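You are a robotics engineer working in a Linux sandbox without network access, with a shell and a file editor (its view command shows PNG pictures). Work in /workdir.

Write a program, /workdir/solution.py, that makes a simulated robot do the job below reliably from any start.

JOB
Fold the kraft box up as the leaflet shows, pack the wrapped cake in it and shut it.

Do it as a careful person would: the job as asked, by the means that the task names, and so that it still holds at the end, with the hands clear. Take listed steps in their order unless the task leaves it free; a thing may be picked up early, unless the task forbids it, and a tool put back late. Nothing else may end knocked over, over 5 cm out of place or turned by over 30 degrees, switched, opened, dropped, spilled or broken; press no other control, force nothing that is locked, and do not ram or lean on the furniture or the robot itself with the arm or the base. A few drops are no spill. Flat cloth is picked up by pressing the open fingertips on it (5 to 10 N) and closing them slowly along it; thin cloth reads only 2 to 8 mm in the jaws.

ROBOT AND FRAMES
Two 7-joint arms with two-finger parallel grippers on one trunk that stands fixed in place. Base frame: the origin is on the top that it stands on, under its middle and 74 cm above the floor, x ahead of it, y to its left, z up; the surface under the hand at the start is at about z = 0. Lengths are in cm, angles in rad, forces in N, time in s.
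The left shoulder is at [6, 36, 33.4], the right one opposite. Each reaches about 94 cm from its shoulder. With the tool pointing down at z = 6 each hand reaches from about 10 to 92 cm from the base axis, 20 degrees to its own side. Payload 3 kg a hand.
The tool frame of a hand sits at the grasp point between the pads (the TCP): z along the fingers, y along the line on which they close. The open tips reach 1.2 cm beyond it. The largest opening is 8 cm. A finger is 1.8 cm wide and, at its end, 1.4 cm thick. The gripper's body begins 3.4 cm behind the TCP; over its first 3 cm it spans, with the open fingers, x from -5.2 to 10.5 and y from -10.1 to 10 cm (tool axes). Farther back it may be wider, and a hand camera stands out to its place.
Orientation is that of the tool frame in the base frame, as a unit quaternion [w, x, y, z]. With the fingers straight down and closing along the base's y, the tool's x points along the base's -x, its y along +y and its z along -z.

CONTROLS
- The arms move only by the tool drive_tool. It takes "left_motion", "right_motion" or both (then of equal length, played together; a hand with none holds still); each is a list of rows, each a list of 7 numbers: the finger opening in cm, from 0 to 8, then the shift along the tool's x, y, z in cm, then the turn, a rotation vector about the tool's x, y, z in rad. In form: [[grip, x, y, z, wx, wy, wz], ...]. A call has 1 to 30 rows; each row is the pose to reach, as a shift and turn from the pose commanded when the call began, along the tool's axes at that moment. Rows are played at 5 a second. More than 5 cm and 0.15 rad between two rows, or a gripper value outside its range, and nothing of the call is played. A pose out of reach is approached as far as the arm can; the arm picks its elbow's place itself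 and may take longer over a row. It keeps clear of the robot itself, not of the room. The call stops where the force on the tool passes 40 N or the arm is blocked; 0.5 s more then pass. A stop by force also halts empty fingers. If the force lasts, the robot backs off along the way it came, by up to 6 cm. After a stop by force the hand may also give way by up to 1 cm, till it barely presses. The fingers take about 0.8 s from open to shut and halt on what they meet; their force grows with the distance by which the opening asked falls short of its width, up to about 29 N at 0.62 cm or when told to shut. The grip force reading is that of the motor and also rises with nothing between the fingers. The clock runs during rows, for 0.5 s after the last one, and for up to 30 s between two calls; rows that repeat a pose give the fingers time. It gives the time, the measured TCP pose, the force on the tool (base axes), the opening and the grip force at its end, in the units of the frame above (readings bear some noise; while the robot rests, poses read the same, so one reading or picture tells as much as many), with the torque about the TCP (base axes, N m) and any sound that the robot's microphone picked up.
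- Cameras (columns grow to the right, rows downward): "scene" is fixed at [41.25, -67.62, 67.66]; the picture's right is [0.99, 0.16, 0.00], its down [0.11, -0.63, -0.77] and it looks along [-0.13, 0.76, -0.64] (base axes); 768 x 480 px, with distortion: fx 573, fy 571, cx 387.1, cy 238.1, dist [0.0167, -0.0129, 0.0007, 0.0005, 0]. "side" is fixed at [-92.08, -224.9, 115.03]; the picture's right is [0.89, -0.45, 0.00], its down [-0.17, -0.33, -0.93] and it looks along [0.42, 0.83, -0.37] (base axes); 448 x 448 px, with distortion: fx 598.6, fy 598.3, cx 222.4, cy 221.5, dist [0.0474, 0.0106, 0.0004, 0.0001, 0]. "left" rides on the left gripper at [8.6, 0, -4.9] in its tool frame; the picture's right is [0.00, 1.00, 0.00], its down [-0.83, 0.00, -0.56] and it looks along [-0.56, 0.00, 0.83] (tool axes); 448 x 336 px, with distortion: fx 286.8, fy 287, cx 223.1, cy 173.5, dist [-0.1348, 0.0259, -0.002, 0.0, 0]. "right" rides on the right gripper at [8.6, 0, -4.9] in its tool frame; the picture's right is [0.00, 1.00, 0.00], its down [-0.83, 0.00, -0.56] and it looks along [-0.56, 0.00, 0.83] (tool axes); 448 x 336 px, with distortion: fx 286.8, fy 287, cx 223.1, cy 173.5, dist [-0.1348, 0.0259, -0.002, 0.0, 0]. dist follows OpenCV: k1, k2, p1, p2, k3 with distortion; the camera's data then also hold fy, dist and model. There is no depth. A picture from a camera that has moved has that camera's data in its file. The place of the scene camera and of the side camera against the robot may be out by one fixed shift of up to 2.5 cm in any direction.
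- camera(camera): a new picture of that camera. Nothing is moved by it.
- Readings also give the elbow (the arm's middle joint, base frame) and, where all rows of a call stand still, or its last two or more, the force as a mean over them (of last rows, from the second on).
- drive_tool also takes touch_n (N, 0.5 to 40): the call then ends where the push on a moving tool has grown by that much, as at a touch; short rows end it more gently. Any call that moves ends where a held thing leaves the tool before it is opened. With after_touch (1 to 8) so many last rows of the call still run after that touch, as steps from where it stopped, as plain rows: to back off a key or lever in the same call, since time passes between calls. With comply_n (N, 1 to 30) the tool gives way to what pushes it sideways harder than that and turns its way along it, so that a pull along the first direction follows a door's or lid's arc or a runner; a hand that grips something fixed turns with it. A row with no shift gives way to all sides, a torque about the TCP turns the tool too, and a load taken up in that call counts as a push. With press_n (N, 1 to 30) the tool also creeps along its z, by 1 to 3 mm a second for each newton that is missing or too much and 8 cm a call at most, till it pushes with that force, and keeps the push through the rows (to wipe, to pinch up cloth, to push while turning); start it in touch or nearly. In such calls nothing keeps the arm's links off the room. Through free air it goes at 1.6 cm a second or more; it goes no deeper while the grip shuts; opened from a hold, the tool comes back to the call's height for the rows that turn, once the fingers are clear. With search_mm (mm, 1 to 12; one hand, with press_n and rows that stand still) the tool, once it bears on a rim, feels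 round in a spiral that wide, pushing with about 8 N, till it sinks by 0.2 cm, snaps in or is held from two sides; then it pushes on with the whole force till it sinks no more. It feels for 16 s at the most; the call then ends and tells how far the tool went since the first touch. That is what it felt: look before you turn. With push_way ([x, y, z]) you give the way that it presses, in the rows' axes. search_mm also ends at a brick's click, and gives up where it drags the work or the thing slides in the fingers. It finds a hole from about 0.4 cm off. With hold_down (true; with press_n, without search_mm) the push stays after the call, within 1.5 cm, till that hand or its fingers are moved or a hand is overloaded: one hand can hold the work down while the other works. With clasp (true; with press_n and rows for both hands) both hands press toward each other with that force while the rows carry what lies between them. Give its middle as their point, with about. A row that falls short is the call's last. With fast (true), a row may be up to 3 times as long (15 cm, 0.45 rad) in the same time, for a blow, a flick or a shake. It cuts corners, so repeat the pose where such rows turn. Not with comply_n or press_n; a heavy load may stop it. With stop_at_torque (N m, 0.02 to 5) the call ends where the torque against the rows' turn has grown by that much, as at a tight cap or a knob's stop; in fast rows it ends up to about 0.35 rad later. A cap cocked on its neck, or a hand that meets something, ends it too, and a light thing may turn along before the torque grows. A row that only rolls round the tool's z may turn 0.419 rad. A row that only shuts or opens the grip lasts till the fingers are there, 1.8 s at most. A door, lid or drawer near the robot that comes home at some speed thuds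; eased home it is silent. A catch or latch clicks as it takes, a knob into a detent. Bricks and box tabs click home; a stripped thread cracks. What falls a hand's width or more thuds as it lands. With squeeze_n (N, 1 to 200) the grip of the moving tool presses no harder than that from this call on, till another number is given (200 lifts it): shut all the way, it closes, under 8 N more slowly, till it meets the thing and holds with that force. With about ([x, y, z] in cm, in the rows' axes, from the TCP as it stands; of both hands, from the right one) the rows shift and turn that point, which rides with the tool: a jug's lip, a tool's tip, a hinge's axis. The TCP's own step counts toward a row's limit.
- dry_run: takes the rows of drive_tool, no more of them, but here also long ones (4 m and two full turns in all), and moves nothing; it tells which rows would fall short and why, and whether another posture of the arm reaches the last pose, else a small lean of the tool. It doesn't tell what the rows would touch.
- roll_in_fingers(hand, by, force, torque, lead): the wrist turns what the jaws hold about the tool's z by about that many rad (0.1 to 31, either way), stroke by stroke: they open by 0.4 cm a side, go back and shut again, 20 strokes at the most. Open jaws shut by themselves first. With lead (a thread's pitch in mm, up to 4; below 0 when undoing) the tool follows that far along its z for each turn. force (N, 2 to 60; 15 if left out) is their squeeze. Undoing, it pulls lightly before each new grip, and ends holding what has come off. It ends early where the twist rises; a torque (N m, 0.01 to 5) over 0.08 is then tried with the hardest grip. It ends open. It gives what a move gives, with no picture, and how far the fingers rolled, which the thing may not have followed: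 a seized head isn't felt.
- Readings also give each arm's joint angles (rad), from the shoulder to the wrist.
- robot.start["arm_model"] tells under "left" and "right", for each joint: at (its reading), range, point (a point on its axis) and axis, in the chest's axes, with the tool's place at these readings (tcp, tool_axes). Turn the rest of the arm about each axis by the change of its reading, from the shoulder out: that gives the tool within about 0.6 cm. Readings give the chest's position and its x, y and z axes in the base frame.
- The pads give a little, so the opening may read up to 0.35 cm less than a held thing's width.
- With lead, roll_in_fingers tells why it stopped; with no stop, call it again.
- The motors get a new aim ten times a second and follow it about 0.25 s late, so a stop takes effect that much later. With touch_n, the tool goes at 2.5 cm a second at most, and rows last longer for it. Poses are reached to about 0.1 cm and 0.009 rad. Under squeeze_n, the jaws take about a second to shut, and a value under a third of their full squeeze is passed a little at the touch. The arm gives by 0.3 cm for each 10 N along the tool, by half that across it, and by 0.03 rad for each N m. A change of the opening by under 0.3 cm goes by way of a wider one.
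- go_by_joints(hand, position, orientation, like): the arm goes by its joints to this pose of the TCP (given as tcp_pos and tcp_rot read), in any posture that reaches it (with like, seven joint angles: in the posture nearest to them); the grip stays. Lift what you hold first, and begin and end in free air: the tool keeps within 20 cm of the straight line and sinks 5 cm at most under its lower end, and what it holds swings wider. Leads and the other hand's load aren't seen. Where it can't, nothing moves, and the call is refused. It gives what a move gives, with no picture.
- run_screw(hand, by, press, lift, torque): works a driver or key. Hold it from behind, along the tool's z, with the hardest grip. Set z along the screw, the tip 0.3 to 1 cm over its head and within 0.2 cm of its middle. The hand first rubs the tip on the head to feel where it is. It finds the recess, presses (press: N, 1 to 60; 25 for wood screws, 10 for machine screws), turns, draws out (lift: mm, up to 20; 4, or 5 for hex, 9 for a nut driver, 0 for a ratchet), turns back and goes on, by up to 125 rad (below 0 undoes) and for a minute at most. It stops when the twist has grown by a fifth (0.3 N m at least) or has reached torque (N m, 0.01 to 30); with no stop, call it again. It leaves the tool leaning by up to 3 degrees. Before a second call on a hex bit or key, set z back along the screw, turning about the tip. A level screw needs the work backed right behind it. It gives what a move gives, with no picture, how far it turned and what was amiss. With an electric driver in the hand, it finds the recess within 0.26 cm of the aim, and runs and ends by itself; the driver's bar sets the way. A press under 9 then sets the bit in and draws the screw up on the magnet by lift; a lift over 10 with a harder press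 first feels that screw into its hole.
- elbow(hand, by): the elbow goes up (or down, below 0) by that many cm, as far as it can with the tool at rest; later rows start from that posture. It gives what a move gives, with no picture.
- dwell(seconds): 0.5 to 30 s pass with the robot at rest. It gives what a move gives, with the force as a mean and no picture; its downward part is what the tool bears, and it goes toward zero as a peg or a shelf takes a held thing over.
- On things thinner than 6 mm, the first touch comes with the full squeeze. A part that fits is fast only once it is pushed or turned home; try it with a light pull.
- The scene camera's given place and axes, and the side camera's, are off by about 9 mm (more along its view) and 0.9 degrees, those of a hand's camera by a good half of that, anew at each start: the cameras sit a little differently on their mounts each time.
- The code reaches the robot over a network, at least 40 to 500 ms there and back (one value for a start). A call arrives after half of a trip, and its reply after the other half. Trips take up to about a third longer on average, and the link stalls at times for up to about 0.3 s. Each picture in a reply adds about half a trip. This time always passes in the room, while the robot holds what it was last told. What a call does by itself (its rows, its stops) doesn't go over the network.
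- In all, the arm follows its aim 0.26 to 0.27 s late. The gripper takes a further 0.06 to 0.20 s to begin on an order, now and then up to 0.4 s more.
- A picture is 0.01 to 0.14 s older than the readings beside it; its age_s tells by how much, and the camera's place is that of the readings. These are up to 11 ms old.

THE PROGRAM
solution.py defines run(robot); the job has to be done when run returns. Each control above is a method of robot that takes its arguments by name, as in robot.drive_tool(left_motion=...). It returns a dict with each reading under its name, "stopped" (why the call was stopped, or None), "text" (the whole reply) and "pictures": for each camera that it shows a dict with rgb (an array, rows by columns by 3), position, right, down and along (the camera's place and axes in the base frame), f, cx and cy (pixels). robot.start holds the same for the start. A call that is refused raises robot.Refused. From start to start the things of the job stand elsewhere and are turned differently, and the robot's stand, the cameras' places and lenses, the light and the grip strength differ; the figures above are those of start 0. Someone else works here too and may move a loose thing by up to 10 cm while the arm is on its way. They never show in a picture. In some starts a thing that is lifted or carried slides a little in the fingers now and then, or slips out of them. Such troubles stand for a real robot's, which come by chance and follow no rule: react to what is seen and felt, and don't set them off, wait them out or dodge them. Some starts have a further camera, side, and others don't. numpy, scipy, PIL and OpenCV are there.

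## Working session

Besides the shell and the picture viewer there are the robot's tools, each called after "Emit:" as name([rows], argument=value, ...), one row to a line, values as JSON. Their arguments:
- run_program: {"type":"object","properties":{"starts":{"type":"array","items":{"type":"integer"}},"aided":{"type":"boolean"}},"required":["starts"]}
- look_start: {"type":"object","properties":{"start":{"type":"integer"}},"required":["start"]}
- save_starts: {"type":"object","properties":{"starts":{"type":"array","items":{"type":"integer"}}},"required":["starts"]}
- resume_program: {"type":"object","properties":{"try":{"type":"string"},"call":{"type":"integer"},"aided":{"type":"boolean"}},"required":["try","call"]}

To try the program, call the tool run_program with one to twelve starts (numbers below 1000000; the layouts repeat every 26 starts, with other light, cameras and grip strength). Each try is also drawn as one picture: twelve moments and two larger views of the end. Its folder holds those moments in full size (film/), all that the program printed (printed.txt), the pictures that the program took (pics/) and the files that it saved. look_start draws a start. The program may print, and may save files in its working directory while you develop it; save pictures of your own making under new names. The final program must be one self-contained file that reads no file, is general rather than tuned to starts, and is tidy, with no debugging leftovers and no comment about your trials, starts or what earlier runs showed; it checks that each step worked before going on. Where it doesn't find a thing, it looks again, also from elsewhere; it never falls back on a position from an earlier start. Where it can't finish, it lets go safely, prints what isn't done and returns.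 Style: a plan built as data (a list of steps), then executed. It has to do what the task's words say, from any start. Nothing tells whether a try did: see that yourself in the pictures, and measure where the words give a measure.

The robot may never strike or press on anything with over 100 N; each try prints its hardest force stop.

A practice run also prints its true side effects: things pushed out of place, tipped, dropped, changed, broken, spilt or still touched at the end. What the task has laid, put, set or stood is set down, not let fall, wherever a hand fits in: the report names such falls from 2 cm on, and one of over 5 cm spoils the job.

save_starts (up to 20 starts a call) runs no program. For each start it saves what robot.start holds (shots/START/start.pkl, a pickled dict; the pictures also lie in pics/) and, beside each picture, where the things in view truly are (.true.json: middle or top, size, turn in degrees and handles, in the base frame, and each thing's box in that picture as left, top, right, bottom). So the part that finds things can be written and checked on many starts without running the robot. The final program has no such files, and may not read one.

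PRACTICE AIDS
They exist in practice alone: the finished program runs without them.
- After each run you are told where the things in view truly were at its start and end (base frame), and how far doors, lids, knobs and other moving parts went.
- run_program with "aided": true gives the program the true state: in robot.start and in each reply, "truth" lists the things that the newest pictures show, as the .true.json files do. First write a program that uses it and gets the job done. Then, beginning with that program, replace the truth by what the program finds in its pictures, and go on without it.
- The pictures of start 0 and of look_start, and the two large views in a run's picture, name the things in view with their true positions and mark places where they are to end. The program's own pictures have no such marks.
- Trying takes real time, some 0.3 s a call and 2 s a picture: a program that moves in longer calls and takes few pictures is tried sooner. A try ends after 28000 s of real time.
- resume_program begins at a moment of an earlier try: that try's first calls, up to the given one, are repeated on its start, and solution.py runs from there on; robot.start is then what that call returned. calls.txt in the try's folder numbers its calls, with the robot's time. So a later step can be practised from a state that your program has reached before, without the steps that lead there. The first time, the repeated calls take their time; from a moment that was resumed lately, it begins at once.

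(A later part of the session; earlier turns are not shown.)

```bash
cd /workdir && cat src/g_run.py
```

```text
# ---------------------------------------------------------------- doing the job

class Job:
    """The state of the work: the room, the box's place and creases, and what the hands hold."""

    def __init__(self, robot):
        self.rig, self.cameras = Rig(robot), {hand: Camera() for hand in SIDE}
        self.room, self.state = Room(), {}
        self.place = self.anchor = None  # where the box was seen, and where the hand that holds it takes it to be
        self.cake = None  # where the cake was seen
        self.held = self.carrying = None  # (hand, grasp) on the box, and (hand, grip) on the cake
        self.attempt, self.mishaps, self.shunned = None, (), []  # what is being tried, how it may end, what has failed
        self.random = np.random.default_rng(0)

    def world(self, way, place=None):
        return *posed(self.place if place is None else place, *way[:2]), way[2]

    def bound(self, state):
        """The creases that the hand on the box sets."""
        return while_held(state, self.held[1][0]) if self.held and self.held[1] not in PRESSES else {}

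    def angles(self, changes=()):
        state = {**self.state, **dict(changes)}
        return {**state, **self.bound(state)}

    def card(self):
        return cKDTree(-99 * UP[None] if self.place is None else placed(self.place, card_points(self.state, self.angles())))

    def arms(self):
        return {hand: self.rig.spheres(hand) for hand in SIDE}

    def free_hands(self):
        return [hand for hand in SIDE if hand != (self.held or self.carrying or [None])[0]]

    def check_grip(self, hand, what, least=0.08):
        if self.rig.measured(hand)[2] < least:
            raise Failed(f'{what} is not between the fingers')

    # ---- free moves

    def gaps(self, hand, card, q):
        """An arm's distance to the robot, the things, the card, the table and the other arm, for rows of joint angles."""
        (p, R, S), radii = forward(hand, q), RADII.copy()
        if self.carrying and self.carrying[0] == hand:
            ends, radii[:2] = [(4.5 * s, 0, CAKE_GRIP - 2.5) for s in BOTH], 3.2
        else:
            ends, radii[:2] = [(0, s * (self.rig.aim[hand][2] / 2 + 0.7), -0.6) for s in BOTH], 1.9
        S[:, :2] = p[:, None] + np.array(ends) @ np.swapaxes(R, 1, 2)
        kinds = body_gap(S, SIDE[hand]), self.room.things_gap(S), card.query(S)[0] - 0.5, S[..., 2]
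        return np.stack([*((d - radii)[:, :-2].min(-1) for d in kinds), arm_gap(S, self.rig.spheres(OTHER[hand])) - 1], -1)

    def travel(self, hand, way):
        """Bring a free hand to a waypoint in the base frame, clear of everything."""
        gaps = partial(self.gaps, hand, self.card())
        for direct in (True, False, False):
            ends = np.array([self.rig.reading(hand, 'joint angles'), posture(hand, *way[:2])[0]])
            stops = clear_way(hand, ends, gaps, self.random, direct)
            DEBUG.log('   travel', hand, len(stops) - 2, gaps(ends).round(1).tolist())
            with suppress(Refused):
                for q in [q for a, b in zip(stops, stops[1:]) for q in hops(hand, a, b)]:
                    self.rig.jump(hand, q)
                if abs(self.rig.aim[hand][2] - way[2]) > 0.01:
                    self.rig.go({hand: [way]})
                return
        raise Blocked('the robot refuses the way for an arm')

    def park(self, *hands):
        for hand in sorted(hands, key=lambda hand: -self.rig.aim[hand][0][2]):
            way = park_way(hand)
            if norm(self.rig.measured(hand)[0] - way[0]) > 1:
                self.travel(hand, (*way[:2], self.rig.aim[hand][2]))

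    # ---- looking

    def snap(self, hand):
        picture = self.rig.call('camera', camera=hand)['pictures'][hand]
        DEBUG.view(self, hand, picture)
        fingers = [finger_spheres(*self.rig.measured(h)) for h in SIDE]
        return View(self.cameras[hand], picture, np.concatenate([blockers(self.arms(), hand), *fingers]))

    def look(self, hands, points, distances=(28, 36), earlier=()):
        """Take a picture from where a hand sees most of the points, from a new side and without a long way."""
        arms, card, options = self.arms(), self.card(), []
        p, R = map(np.array, zip(*viewpoints(points.mean(0), distances)))
        for hand in hands:
            room, S, q = self.room.arm_room(hand, p, R)
            beside = arm_gap(S, arms[OTHER[hand]], RADII + SWAY) - 4 * bool(self.held)
            room = np.minimum.reduce([room, beside, (card.query(S)[0] - RADII).min(-1) - 1])
            way = norm(q - self.rig.reading(hand, 'joint angles'), axis=1)
            for i in np.flatnonzero((room > 2) & (p[:, 0] > 6)):
                seen = in_sight(p[i], R[i], points, blockers({**arms, hand: S[i]}, hand)).mean()
                novel = min([norm(rotvec(view.axes.T @ R[i] @ LENS)) for view in earlier], default=0)
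                far = norm(p[i] - points.mean(0))
                options.append((seen - 0.03 * way[i] - 0.004 * far + 0.25 * min(novel, 1.6), hand, i))
        for _, hand, i in sorted(options, reverse=True)[:12:4]:
            with suppress(Blocked):
                self.travel(hand, (p[i], R[i], 8))
                return self.snap(hand)
        raise Blocked('there is no free place to look from')

    def leave_start(self):
        """Lift the hands over anything that may stand on the table, and draw them in."""
        S = np.concatenate(list(self.arms().values()))[:, :2]
        self.room = Room(np.minimum(self.room.low, S.min(0) - 6), np.maximum(self.room.high, S.max(0) + 6))
        self.rig.go({hand: [(vec(*p[:2], max(p[2], 32)), R, 8)] for hand, (p, R, _) in self.rig.aim.items()})
        for hand in sorted(SIDE, key=lambda hand: norm(self.rig.aim[hand][0] - park_way(hand)[0])):
            self.park(hand)
        self.room = Room()

    def survey(self):
        """Look over the whole table, and find the blank, the things and the walls."""
        self.leave_start()
        patch = np.array([(x, y, 0) for x in range(-20, 21, 8) for y in range(-20, 21, 8)])
        strip = np.array([(x, y, 0) for x in range(0, 25, 2) for y in range(-64, 65, 2)])
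        seen = {}
        for _ in range(3):
            DEBUG.tag = 'survey'
            for hand, s in SIDE.items():
                for centre in ((50, 14 * s, 6), (14, 62 * s, 0), (18, 14 * s, 0), (-22, 14 * s, 6)):
                    seen[centre] = self.look([hand], patch + centre, (34, 42, 52, 65), [seen[centre]] if centre in seen else [])
                self.park(hand)
                own = [view.at(view.warmth, strip) for view in seen.values() if view.camera is self.cameras[hand]]
                self.cameras[hand].table = np.nanpercentile(own, 35)
            views = list(seen.values())
            place, sure = search(views, card_pattern({}), vec(12, 0, 0), (24, 36, np.pi), (3, 3, rad(12)))
            blank = placed(place, card_pattern({})[0])
            if sure > 0.45 and (room := map_room(views, blank)):
                self.room, self.place = room, place
                self.calibrate()
                self.room = map_room(views, blank) or room
                self.cake = self.room.things['cake'][0]
                DEBUG.room(self)
                return
        raise Failed('the blank, the tray and the leaflet were not all found')

    def calibrate(self):
        """Look at the blank from three sides with each hand, to learn how the cameras sit."""
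        DEBUG.tag = 'calib'
        for _ in range(3):
            views = []
            for hand in SIDE:
                for n, distances in enumerate(((34, 42), (28, 36), (22, 28))):
                    views.append(self.look([hand], placed(self.place, card_points({})), distances, views[len(views) - n:]))
                self.park(hand)
            place = search(views[3:], card_pattern({}), self.place, (14, 14, 0.7), (2, 2, rad(8)))[0]
            self.place, agreement = calibrate(views, list(self.cameras.values()), place)
            DEBUG.judge(self, 'calib', dict(agreement=agreement))
            if agreement > 0.8:
                return
        raise Failed('the blank was not seen clearly')

    def find_box(self, outcomes=({},), hands=None):
        """Look at the box until its model fits, and give that of the outcomes which it shows; the first is expected."""
        DEBUG.tag = 'find'
        rivals = [self.angles(outcome) for outcome in outcomes]
        points, views = placed(self.place, card_points(*rivals)), []
        for distances in ((28, 36, 48), (28, 36, 48), (42, 52), (45, 55, 65)):
            views = [*views[-1:], self.look(hands or self.free_hands(), points, distances, views)]
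            fits = [fit_box(views, self.place, angles) for angles in rivals]
            if max(found['agreement'] for found in fits) < 0.8:
                fits += [fit_box(views, search(views, card_pattern(angles), self.place, (14, 14, 0.7), (2, 2, rad(8)))[0], angles)
                         for angles in rivals]
            for found in fits[::len(rivals)]:
                found['score'] += 0.04
            best = max(fits, key=lambda found: found['score'])
            DEBUG.fits(self, fits, best)
            if best['agreement'] > 0.65 and best['spread'] < 0.6:
                misses = [sum(abs(angle - angles.get(name, 0)) for name, angle in best['angles'].items()) for angles in rivals]
                self.state.update(outcome := outcomes[np.argmin(misses)])
                self.adopt(best)
                return outcome
        raise Failed('the box was not seen clearly')

    def adopt(self, found):
        """Take over the place of a fit, and the angles of the free flaps that are yet to be grasped."""
        self.place = found['place']
        for name, angle in self.state.items():
            loose = name in ('front', 'back', 'lid', 'tuck') and name not in self.bound(self.state)
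            if loose or name[0] in ('front ear', 'back ear') and angle < 65:
                self.state[name] = round(found['angles'][name])
        DEBUG.judge(self, DEBUG.tag, found)

    def approach(self, hand, way):
        """Bring a hand to a waypoint in the box frame, and make sure that the box is still where it was seen."""
        self.travel(hand, self.world(way))
        DEBUG.tag = 'glance'
        before, found = self.place, fit_box([self.snap(hand)], self.place, self.angles(), (0.5, 0.5, 0.02))
        DEBUG.fits(self, [found], found)
        if found['agreement'] > 0.7:
            return self.adopt(found)
        self.find_box(hands=[hand])
        if apart(self.place, before) > 2:
            raise Failed('the box has been moved')
        self.travel(hand, self.world(way))

    def in_box(self, place):
        return block_gap(place * [1, 1, 0], self.place, 2 * vec(HALF_U, HALF_V, 1)) < 0

    def floor(self, place):
        """The height of what the cake would stand on at a place."""
        return CARD if self.in_box(place) else TRAY_FLOOR * (block_gap(place * [1, 1, 0], *self.room.things['tray']) < 0)

    def note_cake(self, place):
        self.cake, self.room = place, self.room.without_cake()
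        if not self.in_box(place):
            self.room.things['cake'] = place, CAKE + self.floor(place) * UP

    def spot_cake(self, view, near):
        """Note where a picture shows the tray, and the cake near a place; tells whether it shows the cake."""
        tray = find_tray([view], self.room.things['tray'][0], (15, 15))
        if tray is not None:
            self.room.things['tray'] = tray, TRAY
        guesses = near, self.room.things['tray'][0], search([view], CAKE_PATTERN, near, (24, 24, np.pi / 2), (1.5, 1.5, rad(15)))[0]
        agreement, place = max((fit_cake([view], guess, self.floor(guess)) for guess in guesses), key=lambda found: found[0])
        DEBUG.cake(place, agreement)
        if agreement > 0.55 and 'cake' not in self.state:
            self.note_cake(place)
        return agreement > 0.55

    def find_cake(self):
        """Look for the cake where it was last, in the box, on the way between and on its tray."""
        DEBUG.tag = 'cake'
        places = self.cake, self.place + np.pi / 2 * UP, (self.cake + self.place) / 2, self.room.things['tray'][0]
        for distances, place in product(((26, 34, 45), (36, 45), (55, 65)), places):
            with suppress(Blocked):
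                if self.spot_cake(self.look(self.free_hands(), placed(place, ring(8, 11, 3)), distances), place):
                    return
        raise Failed('the cake was not found')

    def tray_moved(self, places):
        """Look at the tray if a shift of it could get in the way of work at the places."""
        DEBUG.tag = 'tray'
        before = self.room.things['tray'][0]
        if block_gap(placed(places, card_points(self.state)), before, TRAY).min() < 18:
            with suppress(Blocked):
                self.spot_cake(self.look(self.free_hands(), placed(before, ring(12, 15, 0)), (36, 50, 65)), before)
        return norm((self.room.things['tray'][0] - before)[:2]) > 2

    # ---- holding and sliding the box

    def press(self, hand, way, force, stay=True):
        self.rig.go({hand: [shifted(way, 0.7 * UP)]})
        self.rig.resync(hand)
        self.rig.play({hand: [shifted(way, -0.4 * UP)]}, step=0.2, touch_n=4)
        self.bear(hand, force, stay, 1)

    def bear(self, hand, force, stay=True, rows=8):
        down = (self.rig.aim[hand][1].T @ -UP).tolist()
        self.rig.play({hand: [self.rig.aim[hand]] * rows}, press_n=force, push_way=down, hold_down=stay)
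        self.rig.resync(hand)

    def take(self, hand, grasp):
        """Press on the flat blank, or pinch a flap: softly at first, then set it upright and squeeze."""
        self.attempt = hand, grasp
        wide = 0 if grasp in PRESSES else 3 if grasp[0] == 'front' and 'cake' in self.state else 5
        first = press_way(*grasp) if grasp in PRESSES else pinch_path(self.state, grasp)[0]
        self.approach(hand, backed(first, 7, wide))
        self.held, self.anchor = (hand, grasp), self.place
        if grasp in PRESSES:
            return self.press(hand, self.world(first), 7, stay=False)
        first, *path = map(self.world, pinch_path(self.state, grasp))
        self.rig.go({hand: [shifted(first, 0, wide)]})
        self.rig.go({hand: [first]}, squeeze_n=4)
        DEBUG.state(self, 'take1', hand)
        self.check_grip(hand, 'the flap')
        self.rig.go({hand: path}, step=1)
        self.rig.settle(hand, path[-1])
        self.rig.go({hand: path[-1:]}, squeeze_n=200)
        DEBUG.state(self, 'take3', hand)
        self.check_grip(hand, 'the flap')

    def release(self):
        """Lean a pinched flap back to where it rests, and draw the hand off."""
        if self.held:
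            (hand, grasp), self.held = self.held, None
            if grasp not in PRESSES:
                path = [self.world(way, self.anchor) for way in pinch_path(self.state, grasp)[:0:-1]]
                self.rig.go({hand: path + [shifted(path[-1], 0, 2 if 'cake' in self.state else 4)] * 3}, squeeze_n=200)
            self.rig.go({hand: [backed(self.rig.aim[hand], 7)]})

    def slide(self, hand, grasp, places):
        """Take the box if it is not held like that yet, and lead it through the places."""
        if self.held and self.held != (hand, grasp):
            self.release()
            self.find_box()
            if apart(self.place, places[0]) > 4:
                return False
        if not self.held or len(places) > 1:
            self.park(OTHER[hand])
        if not self.held:
            self.take(hand, grasp)
        way = grasp_way(self.state, grasp)
        if grasp in PRESSES and len(places) > 1:
            way = shifted(way, (self.rig.aim[hand][0][2] - way[0][2]) * UP)
            path = [self.world(way, self.anchor + 1.15 * (place - places[0])) for place in places[1:]]
            self.place = places[-1]
            self.rig.go({hand: path}, step=0.8, press_n=7, push_way=(path[0][1].T @ -UP).tolist())
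            self.rig.resync(hand)
            self.release()
            return False
        for k in range(1, len(places), 8):
            self.rig.go({hand: [self.world(way, place) for place in places[k:k + 8]]})
            self.check_grip(hand, 'the flap')
            self.place = self.anchor = places[k:k + 8][-1]
            self.rig.mend_posture(hand)
        DEBUG.state(self, 'slid')
        return True

    def arrange(self, build, choices, workers=SIDE):
        """Slide the box to where a variant of a fold can be done, and take the hold that it needs."""
        for n in range(9):
            routes = Routes(self.room, self.place, self.state, self.held, self.shunned)
            job, worker, legs, spare = choose(routes, variants(build, self.state, *choices), 1 + n * n / 2, workers)
            DEBUG.log('==', worker, job['choice'], 'spare %.1f' % spare, [(g, (p[-1] * [1, 1, 57.3]).round()) for g, p in legs])
            if n == 0 and self.tray_moved(np.concatenate([self.place[None], *(places for _, places in legs)])):
                continue
            hold = (OTHER[worker], job['grasp']) if job['grasp'] else None
            legs = [(grasp, places) for grasp, places in legs if len(places) > 1]
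            if legs or self.held != hold:
                arrived = all(self.slide(*grasp, places) for grasp, places in legs)
                if arrived and hold:
                    self.slide(*hold, self.place[None])
                else:
                    self.release()
                self.find_box()
            job = next(iter(variants(build, self.state, *zip(job['choice']))), None)
            here = self.place[None]
            if job and self.held == hold:
                room = self.room.fold_room(here, self.room.card_room(here, card_points(*job['states'])), job, worker, self.state)
                DEBUG.log('   room here %.1f' % room[0])
                if room[0] > max(SCANT, min(spare, 1.6) - 0.6 - 0.2 * n):
                    self.park(*(() if hold else SIDE))
                    return job, worker
        raise Failed('the box could not be brought to a place with room')

    # ---- the cake

    def cake_way(self, grip, place, opening):
        return shifted(self.world(cake_grip(*grip), place), self.floor(place) * UP, opening)

    def pick_cake(self, hand, grip):
        wide, lift = (6.8, 9) if self.in_box(self.cake) else (8, 3)
        self.park(OTHER[hand])
        self.travel(hand, backed(self.cake_way(grip, self.cake, wide), 7))
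        DEBUG.tag = 'cake glance'
        agreement, place = fit_cake([self.snap(hand)], self.cake, self.floor(self.cake))
        DEBUG.cake(place, agreement)
        if agreement < 0.4 or apart(place, self.cake) > 2:
            raise Failed('the cake is not where it was seen')
        way = self.cake_way(grip, place, 0)
        self.rig.go({hand: [shifted(backed(way, 4), 0, wide), shifted(way, 0, wide)]}, step=2)
        self.rig.go({hand: [way]}, squeeze_n=14)
        DEBUG.state(self, 'cake', hand)
        self.check_grip(hand, 'the cake', 4)
        self.cake, self.carrying, self.room = place, (hand, grip), self.room.without_cake()
        self.rig.go({hand: [shifted(way, lift * UP)]}, step=1)
        self.check_grip(hand, 'the cake', 4)

    def set_down(self, hand, way):
        """Lower the cake till it stands, at about the height of a waypoint, and open the fingers."""
        self.check_grip(hand, 'the cake', 4)
        above = self.rig.aim[hand]
        self.rig.play({hand: [shifted(way, 2 * UP, 0)]}, step=0.5, touch_n=5)
        if self.rig.measured(hand)[0][2] > way[0][2] + 2.5:
            self.rig.go({hand: [above]})
            raise Failed('something is in the way of the cake')
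        self.rig.play({hand: [shifted(way, -0.8 * UP, 0)]}, step=0.25, touch_n=4)
        self.rig.resync(hand)
        self.rig.go({hand: [shifted(self.rig.aim[hand], 0.05 * UP, way[2])]}, squeeze_n=200)
        self.carrying = None

    def put_cake(self, place):
        hand, grip = self.carrying
        wide, lift = (6.8, 9.5) if self.in_box(place) else (8, 3.5)
        self.travel(hand, shifted(self.cake_way(grip, place, 0), lift * UP))
        self.set_down(hand, self.cake_way(grip, place, wide))
        self.note_cake(place)
        self.rig.go({hand: [backed(self.rig.aim[hand], 7)]})

    def pack(self, build, choices):
        """Bring the box and the cake into the reach of one hand, put the cake in, and see that it leaves room for the flaps."""
        def best(hands, slanted=False):
            return best_grip(self.room.without_cake(), self.card(), self.cake, hands, slanted)

        def lies_well():
            u, v, _ = ((placed(self.cake, ring(*CAKE[:2] / 2, 0)) - self.place * [1, 1, 0]) @ yawed(self.place[2])).T
            return abs(u).max() < 7.2 and abs(v).max() < 5

        if not self.held:
            self.find_cake()
        if not lies_well():
            job, hand = self.arrange(build, choices, [hand for hand in SIDE if best([hand])[0] > 1] or SIDE)
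            self.find_cake()
            if best([hand])[0] < 1 and not self.in_box(self.cake):
                _, first, grip = best(SIDE, True)
                place = resting_place(self.room.without_cake(), self.card(), self.cake, first, grip, hand)
                DEBUG.log('shift cake', first, grip, place * [1, 1, 57.3])
                self.pick_cake(first, grip)
                self.put_cake(place)
            self.pick_cake(hand, best([hand])[2])
            self.execute(job, hand)
            self.find_box()
            self.note_cake(self.place + np.pi / 2 * UP)
            self.find_cake()
        if lies_well():
            self.state['cake'] = 1

    # ---- folds

    def crease(self, build, choices):
        """Make one fold, and see that it has taken."""
        job, worker = self.arrange(build, choices)
        if self.held and self.state.get('back', 0) > 30 and all(self.state.get(('outer', s), 0) < 80 for s in BOTH):
            along = yawed(self.anchor[2]) @ EV
            self.anchor = self.anchor + along * ((self.place - self.anchor) @ along)
        self.execute(job, worker)
        self.confirm(job)

    def confirm(self, job):
        if self.held:
            self.check_grip(self.held[0], 'the flap')
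        outcomes = [job['after'], {}, *(mishap for mishap in job['mishaps'] if mishap != job['after'])]
        if self.find_box(outcomes) != job['after']:
            raise Failed('the fold has not taken')
        self.mishaps = ()

    def execute(self, job, worker, first=0):
        self.attempt, self.mishaps = (worker, job['choice']), job['mishaps']
        hands = {'work': worker, 'hold': OTHER[worker]}
        for k, (kind, paths, options) in list(enumerate(job['moves']))[first:]:
            DEBUG.mark(self, (job['choice'], worker, k))
            if kind == 'enter':
                (role, (way,)), = paths.items()
                self.approach(hands[role], way)
            else:
                places = {'work': self.place, 'hold': self.anchor if self.held else self.place}
                self.act(kind, {hands[role]: [self.world(way, places[role]) for way in path]
                                for role, path in paths.items()}, **options)
            DEBUG.state(self, kind, hands[next(iter(paths), 'work')])

    def act(self, kind, paths, seconds=0, force=0, step=4.0):
        hand, path = next(iter(paths.items()), (None, None))
        if kind == 'travel':
            self.travel(hand, path[0])
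        elif kind == 'go':
            self.rig.go(paths, step=step)
        elif kind == 'carry':
            self.rig.go(paths)
            self.check_grip(hand, 'the ear')
        elif kind == 'settle':
            for way in path:
                self.rig.settle(hand, way)
        elif kind == 'press':
            self.press(hand, path[0], force)
        elif kind == 'bear':
            self.bear(hand, force, False)
        elif kind == 'lift':
            self.rig.go({hand: [shifted(self.rig.aim[hand], 2.5 * UP)] * 2})
            self.rig.resync(hand)
        elif kind == 'pinch':
            self.rig.go({hand: [shifted(path[0], 0, self.rig.aim[hand][2])]}, step=1)
            self.rig.go(paths, squeeze_n=force)
            self.check_grip(hand, 'the ear')
        elif kind == 'touch':
            self.rig.play(paths, step=0.25, touch_n=force)
        elif kind == 'set down':
            self.set_down(hand, path[0])
        elif kind == 'click':
            self.click(hand, path[0])
        elif kind == 'wait':
            self.rig.call('dwell', seconds=seconds)

    def click(self, hand, way):
        """Squeeze a side wall together, ease the grip, and push the wall down with the palm till both tabs click."""
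        for force in (18, 24, 30):
            self.rig.go({hand: [shifted(way, 0.2 * UP, 0.1)] * 4}, squeeze_n=200)
            DEBUG.state(self, 'squeezed', hand)
            self.rig.go({hand: [shifted(way, 0.2 * UP)] * 6})
            self.rig.play({hand: [shifted(way, -1.3 * UP)]}, step=0.15, touch_n=force)
            DEBUG.state(self, 'pushed', hand)
            self.rig.resync(hand)
            self.rig.go({hand: [shifted(self.rig.aim[hand], 0.2 * UP)]})
            if self.rig.clicks >= 2:
                self.rig.clicks = 0
                return
        raise Failed('the tabs did not click')

    def let_go(self):
        """Put down or let go of whatever is held, and draw the hands back."""
        if self.carrying:
            self.rig.call('dwell', seconds=1)
            if self.rig.measured(self.carrying[0])[2] > 4:
                self.put_cake(self.cake)
            self.carrying = None
        for hand in self.free_hands():
            self.rig.resync(hand)
            way, opening = shifted(self.rig.aim[hand], 0.5 * UP), self.rig.measured(hand)[2]
            if way[0][2] < 14:
                loose = shifted(way, 0, np.clip(opening + 1.2, 2.5, 8))
                self.rig.play({hand: [way, loose, loose, loose, backed(loose, 7)]}, squeeze_n=200)
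        self.release()

    def perform(self, build, *choices):
        """Do a step of the plan as often as it is needed; where it fails, let go, look, and try it another way."""
        trouble, self.shunned = None, []
        for _ in range(11):
            try:
                if trouble:
                    self.let_go()
                    self.find_box([{}, *self.mishaps])
                trouble, self.attempt, self.mishaps = None, None, ()
                if not variants(build, self.state, *choices):
                    return
                DEBUG.mark(self)
                DEBUG.log('CK', DEBUG.n, build.__name__, self.state)
                (self.pack if build is lower_cake else self.crease)(build, choices)
            except Failed as failure:
                DEBUG.failed(self, failure)
                trouble = failure
                self.shunned.append(self.attempt)
        raise trouble or Failed('it does not stay so')


TUCK_HOLDS = PINCHES['tuck']
PLAN = [
    ('lift the tuck flap and the front wall', lift_flap, ('tuck', 'front'), (0, 0.5, -0.5, 1, -1), BOTH, STAYS),
    ('raise the front and back walls', raise_walls, TUCK_HOLDS, (-3.5, 3.5), BOTH),
    ('turn the four ears in', turn_ear, TUCK_HOLDS, ('front', 'back'), BOTH, BOTH),
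    ('roll the side walls over the ears', roll_side, TUCK_HOLDS, BOTH, BOTH),
    ('pack the cake', lower_cake, BOTH),
    ("fold the lid's wings", fold_wing, TUCK_HOLDS, BOTH, BOTH),
    ('shut the lid', shut_lid, BOTH)]


def run(robot):
    job, steps = Job(robot), list(PLAN)
    try:
        job.survey()
        while steps:
            job.perform(*steps[0][1:])
            del steps[0]
    except Failed as trouble:
        print(f'Stopped, as {trouble}. Not done: {"; ".join(step[0] for step in steps)}.')
    for last in (job.let_go, partial(job.park, 'left'), partial(job.park, 'right')):
        try:
            last()
        except Failed as trouble:
            print(f'A hand is not drawn back, as {trouble}.')
```

```bash
cd /workdir && cat src/f_see.py src/x_dev.py mk2.py t_a.py
```

```text
# ---------------------------------------------------------------- where to look from

LENS_AT, LENS = vec(8.6, 0, -4.9), np.c_[vec(0, 1, 0), vec(-0.829, 0, -0.559), vec(-0.559, 0, 0.829)]
BODY = np.array(
    [(x, 0, z, 5.6) for x in (0, -7) for z in (3, 8)] + [(-0.4 * (z - 8), 0, z, 3.2) for z in range(12, 90, 4)]
    + [(x, 36 * s, z, 9.8) for s in BOTH for x in (-1, 6) for z in (3, 9)]
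    + [(6, 36 * s, z, 8.5) for s in BOTH for z in (17, 25, 33)])


def hidden(eye, points, spheres):
    """Which points lie behind any of the spheres (x, y, z, radius) as seen from the eye."""
    rays, centres = points - eye, spheres[:, :3] - eye
    nearest = unit(rays) @ centres.T
    along = np.clip(nearest, 0, norm(rays, axis=-1, keepdims=True))
    return (dot(centres, centres).T - 2 * along * nearest + along ** 2 < spheres[:, 3] ** 2).any(-1)


def blockers(arms, hand):
    """The spheres of the robot that may come into the view of a hand's camera."""
    spheres = [np.c_[S, RADII][len(HAND) + 2 if name == hand else 0:] for name, S in arms.items()]
    return np.concatenate([BODY, *spheres])


def finger_spheres(p, R, opening):
    joints = np.array([(0, s * (opening / 2 + y), z) for s in BOTH for y, z in ((0.7, 0.4), (0.9, -0.7), (1.4, -1.9), (1.9, -3.2))])
    return np.c_[p + joints @ R.T, np.full(len(joints), 1.35)]


def viewpoints(target, distances):
    """Tool poses that aim a hand's camera at a target from above."""
    for yaw, tilt, distance in product(range(0, 360, 20), (-20, 0, 17, 32), distances):
        R = yawed(rad(yaw)) @ tool(-UP, EU) @ turn(rad(tilt) * EV)
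        yield target - R @ (LENS_AT + distance * LENS @ vec(0, -0.1, 1)), R


def in_sight(p, R, points, spheres):
    """Which points a hand's camera sees from a tool pose."""
    eye = p + R @ LENS_AT
    x, y, z = ((points - eye) @ R @ LENS).T
    return (abs(x) < 0.8 * z) & (y > -0.6 * z) & (y < 0.35 * z) & ~hidden(eye, points, spheres)


# ---------------------------------------------------------------- finding things in pictures

CANVAS = 500, 380
MIDDLE = (vec(*CANVAS) - 1) / 2
CARD_WARMTH = 0.19


class Camera:
    """What is learnt about a hand's camera: how it sits on its mount, and how warm the table looks to it."""

    def __init__(self):
        self.mount, self.table = np.zeros(6), 0.0


class View:
    """A picture without distortion, as warmth (red against green), which shadows hardly change; the robot is blanked out."""

    def __init__(self, camera, picture, spheres):
        self.camera, self.f, self.eye = camera, picture['f'], vec(*picture['position'])
        self.axes = np.array([picture[name] for name in ('right', 'down', 'along')], float).T
        lens = np.array([[self.f, 0, picture['cx']], [0, picture['fy'], picture['cy']], [0, 0, 1]])
        ideal = np.array([[self.f, 0, MIDDLE[0]], [0, self.f, MIDDLE[1]], [0, 0, 1]])
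        maps = cv2.initUndistortRectifyMap(lens, vec(*picture['dist']), None, ideal, CANVAS, cv2.CV_32FC1)
        rgb = cv2.GaussianBlur(np.asarray(picture['rgb'], np.float32), (0, 0), 0.7)
        logs = np.log(cv2.remap(rgb, *maps, cv2.INTER_LINEAR, borderValue=(np.nan,) * 3) + 6)
        pixels = np.stack(np.meshgrid(*(np.arange(1.5, n, 4) for n in CANVAS)), -1)
        rays = np.dstack([(pixels - MIDDLE) / self.f, np.ones(pixels.shape[:2])]) @ self.axes.T
        ground = self.eye + rays * self.eye[2] / np.maximum(-rays[..., 2:], 0.1)
        covered = hidden(self.eye, ground.reshape(-1, 3), spheres).reshape(pixels.shape[:2])
        logs[covered.repeat(4, 0).repeat(4, 1)] = np.nan
        self.warmth = logs[..., 0] - logs[..., 1]

    def shade(self, level=0.0, gain=1.0, limit=np.inf):
        """Warmth above a level, on a scale with the table at 0, card at 1, the cake near 3 and the tray near -4."""
        return np.clip(gain * ((self.warmth - self.camera.table) / CARD_WARMTH - level), -limit, limit)

    def pixels(self, points):
        mount = self.camera.mount
        X = (points - self.eye - self.axes @ mount[:3]) @ (self.axes @ turn(mount[3:]))
        return self.f * X[..., :2] / np.maximum(X[..., 2:], 0.5) + MIDDLE

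    def at(self, image, points):
        return sample(image, self.pixels(points), 0)


def sample(image, pixels, order=1):
    return ndimage.map_coordinates(image, [pixels[..., 1], pixels[..., 0]], order=order, cval=np.nan)


def filled(outlines):
    mask = np.zeros(CANVAS[::-1], np.float32)
    for outline in outlines:
        cv2.fillPoly(mask, [np.int32(np.clip(outline, -2e4, 2e4) * 8)], 1, shift=3)
    return mask


def search(views, pattern, centre, spans, steps):
    """The place near centre at which a pattern (points, weights, level, gain) scores best, and that score per sighting."""
    points, weights, level, gain = pattern
    images, steps = [view.shade(level, gain, 1) for view in views], vec(*steps)
    ticks = [np.arange(-(span // step), span // step + 1) * step for span, step in zip(spans, steps)]
    places = centre + np.stack(np.meshgrid(*ticks), -1).reshape(-1, 3)
    for level in range(1, 6):
        P = placed(places, points)
        scores = sum(np.nan_to_num(view.at(values, P)) @ weights for view, values in zip(views, images))
        best = places[np.argsort(-scores)[:240 // level ** 2]]
        places = (best[:, None] + np.array(list(product((-1, 0, 1), repeat=3))) * steps / 2 ** level).reshape(-1, 3)
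    centre = best[0]
    seen = sum(np.isfinite(view.at(values, placed(centre, points))) @ abs(weights) for view, values in zip(views, images))
    return centre, scores.max() / (seen + 0.2 * abs(weights).sum())


def edge_weights(polygons):
    """A matrix that turns the corners of polygons into points along their edges, and where each polygon's points end."""
    blocks = []
    for corners in polygons:
        own = np.eye(len(corners))
        counts = np.ceil(norm(np.roll(corners, -1, 0) - corners, axis=1) / 0.7).astype(int)
        blocks.append(np.concatenate([np.linspace(a, b, n, endpoint=False) for a, b, n in zip(own, np.roll(own, -1, 0), counts)]))
    return block_diag(*blocks), np.cumsum([len(block) for block in blocks])[:-1]


def outline_errors(view, image, pixels, ends, reach):
    """The points on a shape's outline, their outward normals, and how far out the picture's edge lies (nan: none found)."""
    outlines = np.split(pixels, ends)
    normals = unit(np.concatenate([np.roll(o, -1, 0) - o for o in outlines])) @ [[0, 1], [-1, 0]]
    mask = filled(outlines)
    side = sample(mask, pixels - 2.5 * normals, 0) - sample(mask, pixels + 2.5 * normals, 0)
    chosen = np.flatnonzero((abs(side) > 0.5) & np.isfinite(sample(image, pixels)))
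    normals = normals[chosen] * side[chosen, None]
    profile = sample(image, pixels[chosen, None] + np.arange(-reach - 3.5, reach + 4)[:, None] * normals[:, None])
    drops = profile[:, :-1] - profile[:, 1:]
    windows = np.nan_to_num(np.lib.stride_tricks.sliding_window_view(drops, 7, 1), nan=-9)
    offsets = np.arange(-reach, reach + 1)
    heights = windows @ vec(0.4, 0.8, 1, 1, 1, 0.8, 0.4)
    best = (np.minimum(heights, 0.9) * (1 - 0.5 * abs(offsets) / reach) + 0.1 * windows[..., 3]).argmax(1)
    rows = np.arange(len(chosen))
    mass = np.maximum(windows[rows, best], 0) ** 2
    errors = offsets[best] + mass @ np.arange(-3, 4) / (mass.sum(1) + 1e-9)
    return chosen, normals, np.where(heights[rows, best] > 0.3, errors, np.nan)


def fit(views, shape, guess, doubt, level=0, sign=1, reaches=(24, 16, 10, 7, 5, 4, 4)):
    """Fit the outline of the polygons shape(x) to the edges of something warm (or cold, by sign).

    Gives x, how uncertain it is, and the share of the outline in view that lies on such an edge."""
    weights, ends = edge_weights(shape(guess))
    images = [view.shade(level, sign, 1.3) for view in views]

    def project(x):
        points = weights @ np.concatenate(shape(x))
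        return [view.pixels(points) for view in views]

    x = guess
    for reach in reaches:
        nudged = [project(x + 0.01 * step) for step in np.diag(doubt)]
        slopes, errors = [], []
        for k, pixels in enumerate(project(x)):
            chosen, normals, found = outline_errors(views[k], images[k], pixels, ends, reach)
            slopes.append(np.array([((moved[k] - pixels)[chosen] * normals).sum(1) for moved in nudged]).T / 0.01)
            errors.append(found)
        slopes, errors = np.concatenate(slopes), np.concatenate(errors)
        J, e, step = slopes[np.isfinite(errors)], errors[np.isfinite(errors)], np.zeros(len(x))
        for _ in range(5):
            trust = 0.1 / (1 + ((e - J @ step) / (0.3 * reach)) ** 2) ** 2 / max(1, reach / 7) ** 2
            spread = np.linalg.inv(J.T @ (trust[:, None] * J) + np.eye(len(x)))
            step = spread @ (J.T @ (trust * e) + (guess - x) / doubt)
        x = x + doubt * step
    shape(x)
    return x, doubt * np.sqrt(np.diag(spread)), (abs(e - J @ step) < 2.5).sum() / (len(errors) + 5)


def block(size, place):
    """The faces of a block at place (x, y, yaw, height of its underside)."""
    low, high = (np.c_[rect(-size[0] / 2, size[0] / 2, -size[1] / 2, size[1] / 2), np.full(4, place[3] + z)] for z in (0, size[2]))
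    return [placed(place[:3], face) for face in (high, *(np.array([low[i - 1], low[i], high[i], high[i - 1]]) for i in range(4)))]


def pattern(inside, outside, level, gain):
    """Points that should lie above a level of warmth, and points that should not."""
    return np.array([*inside, *outside]), np.r_[np.ones(len(inside)), np.full(len(outside), -len(inside) / max(len(outside), 1))], level, gain


def ring(u, v, z):
    return np.pad(around(rect(-u, u, -v, v), 3), ((0, 0), (0, 1)), constant_values=z)


def on_leaflet(us, heights):
    return [(u, 13.9 * h - LEAFLET[1] / 2, h * LEAFLET[2]) for u in us for h in heights]


def card_pattern(angles):
    points = np.concatenate([c.mean(0) + k * (around(c, 2) - c.mean(0)) for c in folded(angles).values() for k in (0.85, 0.4)])
    return pattern(points[np.unique(np.round(points / 3.5), axis=0, return_index=True)[1]], [], 0.62, 5)


TRAY_PATTERN = pattern(ring(5.6, 8.6, 0.9), ring(8, 11, 0), -1.5, -1)
CAKE_PATTERN = pattern([(u, v, 4.8) for u in (-1.8, 0, 1.8) for v in (-5.3, -3.3, 3.3, 5.3)],
                       [*ring(4.5, 8, 4), *((u, v, 4.8) for u in (-1.8, 0, 1.8) for v in (-1, 1))], 1.5, 1)
LEAFLET_PATTERN = pattern(
    on_leaflet((-15, -12, -1.5, 1.5, 12, 15), (0.13, 0.23, 0.42, 0.5, 0.73, 0.77)),
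    on_leaflet((-20, -6.8, 6.8, 20), (0.18, 0.46, 0.8)) + on_leaflet((-13.5, 0, 13.5), (0.02, 0.32, 0.62, 0.94)), 0.45, 2)


def fit_box(views, place, angles, doubt=(1.5, 1.5, 0.07)):
    """Fit the box's place and creases; the score grows with the card that the outline covers and the edges that agree."""
    names = list(PANELS)[1:]
    loose = [10 if name in angles and name[0] not in ('outer', 'top', 'inner') else 2 for name in names]

    def shape(x):
        return [placed(x[:3], corners) for corners in folded(dict(zip(names, x[3:]))).values()]

    x, spread, agreement = fit(views, shape, np.r_[place, [angles.get(name, 0) for name in names]], np.r_[doubt, loose])
    covered = sum(np.nansum(view.shade(0.62, 5, 1) * filled([view.pixels(around(c, 1)) for c in shape(x)])) for view in views)
    return dict(score=covered / 1e4 + agreement, agreement=agreement, place=x[:3], spread=spread[:3] @ [1, 1, 12],
                angles=dict(zip(names, x[3:])))


def calibrate(views, cameras, place):
    """Fit the flat blank's place together with the cameras' seats on their mounts."""
    def shape(x):
        for camera, mount in zip(cameras, x[3:].reshape(-1, 6)):
            camera.mount = mount
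        return [placed(x[:3], corners) for corners in folded({}).values()]

    seats = np.tile(np.repeat([0.4, 0.007], 3), len(cameras))
    x, _, agreement = fit(views, shape, np.r_[place, 0 * seats], np.r_[2, 2, 0.1, seats])
    return x[:3], agreement


def find_tray(views, centre, spans):
    """The tray's place, or None if it is not in view."""
    place, sure = search(views, TRAY_PATTERN, centre, (*spans, np.pi / 2), (2.5, 2.5, rad(18)))
    DEBUG.log('    tray %.2f' % sure, (place * [1, 1, 57.3]).round(1))
    if sure > 0.45:
        return fit(views, partial(block, TRAY), np.r_[place, 0], vec(1.5, 1.5, 0.15, 0.1), 0, -1)[0][:3]


def fit_cake(views, place, floor):
    """How well the brown top of the cake, on both sides of its label, fits near a place; and where."""
    def shape(x):
        return [placed(x[:3], np.c_[rect(-2.68, 2.68, s * 1.92, s * 6.15), np.full(4, x[3])]) for s in BOTH]

    x, _, agreement = fit(views, shape, np.r_[place, floor + CAKE[2]], vec(1.5, 1.5, 0.15, 0.1), 1.5)
    return agreement, x[:3]


def map_room(views, card):
    """The room as the pictures show it, or None where a thing is missing; card: points of the blank."""
    leaflet, sure = search(views, LEAFLET_PATTERN, vec(10, 0, 0), (60, 48, np.pi), (3, 3, rad(10)))
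    tray = find_tray(views, vec(15, 0, 0), (33, 84))
    DEBUG.log('   map_room leaflet %.2f' % sure)
    if sure < 0.25 or tray is None:
        return None
    xs, ys, behind = np.arange(-60, 81.0), np.arange(-110, 111.0), np.sign(leaflet[0])
    ground = np.dstack([*np.meshgrid(xs, ys, indexing='ij'), np.zeros((len(xs), len(ys)))])
    shades = np.array([view.at(view.shade(), ground) for view in views])
    plain = np.where(abs(shades - 0.2) < 0.55, shades, np.nan)
    rise = np.convolve(median(plain[:, :, 45:-45].swapaxes(0, 1)), behind * vec(-1, -1, -1, 0, 1, 1, 1), 'same')
    front = xs[np.argmax(np.where((behind * xs < -2) & (behind * xs > -45), rise, -9))]
    back = behind * (behind * placed(leaflet, ring(*LEAFLET[:2] / 2, 0))[:, 0]).max()
    strip = (xs > min(front, back) + 2) & (xs < max(front, back))
    wall = median(shades[:, strip].transpose(2, 0, 1)) < -0.25
    left, right = (min(abs(ys[wall & (s * ys > 60)]), default=110) - 2 for s in BOTH)
    things = {'leaflet': (leaflet, LEAFLET), 'tray': (tray, TRAY), 'cake': (tray, CAKE + TRAY_FLOOR * UP)}
    odd = strip[:, None] & (abs(ys) < np.where(ys > 0, left, right)) & (np.fmin.reduce(shades) > 0.6) & (cKDTree(card).query(ground)[0] > 5)
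    odd &= (block_gap(ground, tray, TRAY) > 2) & (block_gap(ground, leaflet, LEAFLET) > 4)
    odd = ndimage.binary_dilation(ndimage.binary_opening(odd, iterations=2), np.ones((5, 5)))
    for k, (rows, columns) in enumerate(ndimage.find_objects(ndimage.label(odd)[0])):
        x, y = xs[rows], ys[columns]
        things[k] = vec(x.mean(), y.mean(), 0), vec(len(x) - 2, len(y) - 2, 2.5)
    low, high = sorted([back, -85 * behind])
    return Room((low, -right), (high, left), sorted([front, back]), things)


def median(rows):
    """The median of what is known in each row; 0 where nothing is."""
    return np.array([np.median(known) if len(known := row[np.isfinite(row)]) else 0 for row in rows])


import builtins, pickle
SHORT={'front wall':'F','back wall':'B','left front ear':'lfe','right front ear':'rfe','left back ear':'lbe','right back ear':'rbe','left outer wall':'lo','left wall top':'lt','left inner wall':'li','right outer wall':'ro','right wall top':'rt','right inner wall':'ri','lid':'L','left lid wing':'lw','right lid wing':'rw','tuck flap':'T'}
class Stop(Exception): pass
class Debug:
    def __init__(s): s.cheat=False; s.fails=0; s.patience=3; s.f=None; s.T={}; s.fresh={}; s.n=0; s.pics=True; s.M=[]; s.CK={}; s.step=0; s.Q=[]; s.V=[]; s.tag=''
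    def log(s,*a):
        if s.f is None: s.f=open('log.txt','w')
        builtins.print(*a,file=s.f,flush=True)
    def reply(s,r,count=1):
        s.n+=count
        if 'left_tcp_pos' in r: s.Q=s.Q[-1:]+[{h:list(r[h+'_joint angles']) for h in SIDE}]
        tr=r.get('truth') or []
        s.fresh={x['name']:x for x in (tr['things'] if isinstance(tr,dict) else tr)}; s.T.update(s.fresh)
        for l in r.get('text','').split('\n'):
            if l and 'as much as was asked' not in l and not l.startswith(('left_','right_','chest','time_s','right joints','left joints','truth','picture','stops so','hardest press','taken')): s.log('   !!',l[:200])
    def motion(s,rig,m,o):
        if rig.last['stopped'] and 'touch' not in rig.last['stopped'] or 'out of reach' in rig.last['text']: s.log('   ??',s.gaps(s.Q[-1]))
        s.M.append((s.n,s.Q,m,o)); pickle.dump(s.M,open('motions.pkl','wb'))
    def mark(s,job,mid=None):
        d={k:v for k,v in job.__dict__.items() if k not in('rig','room','cameras')}
        s.CK[s.n]=pickle.dumps((d,{h:c.__dict__ for h,c in job.cameras.items()},job.rig.clicks,job.rig.aim,job.room.__dict__,s.step,mid)); pickle.dump(s.CK,open('ck.pkl','wb'))
    def gaps(s,q):
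        A={h:forward(h,np.array(q[h])[None])[2][0] for h in SIDE}
        d=norm(A['left'][:,None]-A['right'],axis=-1)-RADII[:,None]-RADII; i,j=np.unravel_index(d.argmin(),d.shape); out='arms %.1f %d/%d'%(d.min(),i,j)
        for h in SIDE:
            g=(body_gap(A[h],SIDE[h])-RADII)[:-2]; out+=' | %s body %.1f #%d at %s q %s'%(h[0],g.min(),g.argmin(),A[h][g.argmin()].round(),np.round(q[h],2))
        return out
    def truth_angles(s): return {NAME[SHORT[n[10:]]]:x['now'] for n,x in s.fresh.items() if n[10:] in SHORT}
    def err(s,p):
        if 'kraft box' not in s.fresh: return None
        t=true_place(s.T); return np.r_[(yawed(t[2]).T@(p-t))[:2],np.degrees(wrap(p[2]-t[2]))].round(2)
    def fits(s,job,fits,best):
        s.log('    fits',s.tag,*['%s%.2f/%.2f'%('*'*(f is best),f['score'],f['agreement']) for f in fits],'sd %.2f'%best['spread'],'err',s.err(best['place']),
              ' '.join('%s%+.0f'%(KEY[n],best['angles'][n]-a) for n,a in s.truth_angles().items() if abs(best['angles'][n]-a)>6))
    def judge(s,job,tag,found):
        if tag=='calib': s.log('    calib %.2f'%found['agreement'],s.err(job.place))
        if s.cheat and 'kraft box' in s.fresh:
            job.place=true_place(s.T)
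            for n,a in s.truth_angles().items():
                if n in job.state and (n in('front','back','lid','tuck') and not job.held or n[0] in('front ear','back ear') and job.state[n]<65): job.state[n]=round(a)
    def room(s,job):
        r=job.room; s.log('room',r.low.round(),r.high.round(),np.round(r.edges),{k:(p*[1,1,57.3]).round(1).tolist() for k,(p,_) in r.things.items()})
    def cake(s,p,q):
        t=s.fresh.get('wrapped cake'); s.log('    cake %.2f'%q,t and np.r_[p[:2]-t['centre'][:2],(np.degrees(p[2])-t['yaw']+90)%180-90].round(2))
    def failed(s,job,t):
        s.log('FAILED',t); s.fails+=1
        if s.fails>s.patience: raise Stop()
    def view(s,job,hand,picture,tag=None):
        s.V.append(dict(n=s.n,step=s.step,tag=tag or s.tag,hand=hand,pic={k:(cv2.imencode('.png',v)[1] if k=='rgb' else v) for k,v in picture.items()},last={k:v for k,v in job.rig.last.items() if k.startswith(('left_','right_'))},fresh=dict(s.fresh),T=dict(s.T),place=job.place,state=dict(job.state),held=job.held,angles=job.angles(),cams={h:dict(c.__dict__) for h,c in job.cameras.items()}))
        with open('views.pkl','ab') as f: pickle.dump(s.V.pop(),f)
    def angles(s): return ' '.join('%s=%.0f'%(SHORT[n[10:]],x['now']) for n,x in sorted(s.fresh.items()) if n[10:] in SHORT and abs(x['now'])>0.7)
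    def state(s,job,tag,h=None):
        h=h or (job.held[0] if job.held else 'left'); Z=yawed(job.place[2]).T; g=job.rig; e=s.err(job.place)
        b=s.fresh.get('kraft box')
        s.log('%3d %-6s'%(s.n,tag),h[0],(Z@(g.measured(h)[0]-job.place*[1,1,0])).round(1),'F',(Z@g.reading(h,'contact_force')).round(0),'g=%.2f'%g.measured(h)[2],'|',s.angles(),('box %s t%s'%(e.round(1),b.get('tilt')) if b else ''),'t=%.0f'%g.last['time_s'],'q3',*['%.2f'%g.reading(k,'joint angles')[2] for k in SIDE],'gap %.1f'%arm_gap(*[posture(k,*g.measured(k)[:2])[2] for k in SIDE]),'real %.1f'%arm_gap(*[g.spheres(k) for k in SIDE]),'dev',*['%.1f'%norm(g.spheres(k)-posture(k,*g.measured(k)[:2])[2],axis=1).max() for k in SIDE])
    def look(s,job,h=None):
        if s.pics:
            for c in ([h] if h else ['scene']): job.rig.call('camera',camera=c)
            if not h: s.log('  ALL',' '.join('%s=%.0f'%(SHORT[n[10:]],x['now']) for n,x in sorted(s.T.items()) if n[10:] in SHORT and abs(x['now'])>0.7))
DEBUG=Debug()
def true_place(T):
    t=T['kraft box']; c=vec(*t['centre'][:2],0); yaw=rad(t['yaw']); best=0
    for n,at in (('lid',None),('tuck flap',None),('back wall',(0,HALF_V)),('front wall',(0,-HALF_V))):
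        x=T.get('kraft box '+n)
        if x and at is None and abs(x['pivot'][2]-0.1)<0.06 and n in [k[10:] for k in DEBUG.fresh]:
            d=vec(*x['pivot'])-c
            if norm(d)>best: best=norm(d); y2=np.arctan2(d[1],d[0])-np.pi/2
    if best and abs(wrap(y2-yaw))<0.02: yaw=y2
    return c+yaw*UP
NAME={'F':'front','B':'back','L':'lid','T':'tuck',**{a+b:(n,s) for a,s in (('l',-1),('r',1)) for b,n in (('fe','front ear'),('be','back ear'),('w','wing'),('o','outer'),('t','top'),('i','inner'))}}
KEY={v:k for k,v in NAME.items()}
import sys,glob,base64,pickle
# mk2.py main.py [run call [move index]]
s=''.join(open(f).read() for f in sorted(glob.glob('src/[a-x]_*.py')))+'\n'
a=sys.argv[2:]; ck=None
if a:
    C=pickle.load(open(glob.glob('runs/%s*/ck.pkl'%a[0].replace(':','_start'))[0],'rb')); n=int(a[1])
    if n not in C: print(sorted(C))
    print(pickle.loads(C[n])[5:]); ck=base64.b64encode(C[n]).decode(),n,int(a[2]) if a[2:] else None
import os
s+='CHEAT=%r\n'%bool(os.environ.get('CHEAT'))+'CK=%r\n'%(ck,)+open(sys.argv[1]).read()
open('solution.py','w').write(s); compile(s,'solution.py','exec')
import base64,os,traceback,time
def run(robot):
    DEBUG.reply(robot.start,0); job=Job(robot); first=0; mid=None; DEBUG.cheat=CHEAT
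    try:
        if CK:
            d,cams,clicks,job.rig.aim,room,first,mid=pickle.loads(base64.b64decode(CK[0])); DEBUG.n=CK[1]; job.__dict__.update(d); job.rig.clicks=clicks or 0
            for h in SIDE: job.cameras[h].__dict__.update(cams[h])
            job.room.__dict__.update(room); DEBUG.state(job,'resume')
        else: job.survey()
        for k,(name,*step) in list(enumerate(PLAN))[first:]:
            DEBUG.step=k
            if mid:
                j=dict(step[0](job.state,*mid[0]),choice=mid[0]); job.execute(j,mid[1],mid[2] if CK[2] is None else CK[2]); mid=None
                if step[0] is not lower_cake: job.confirm(j)
            job.perform(*step)
        DEBUG.log('DONE'); job.let_go(); job.park(*SIDE)
    except (Failed,Stop) as e: DEBUG.log('GAVE UP',e)
    except Exception: DEBUG.log('CRASH',traceback.format_exc())
    DEBUG.log('  ALL',' '.join('%s=%.0f'%(SHORT[n[10:]],x['now']) for n,x in sorted(DEBUG.T.items()) if n[10:] in SHORT and abs(x['now'])>0.7),'cpu %.0f'%time.process_time(),'t %.0f'%job.rig.last['time_s'],'calls',DEBUG.n)
```

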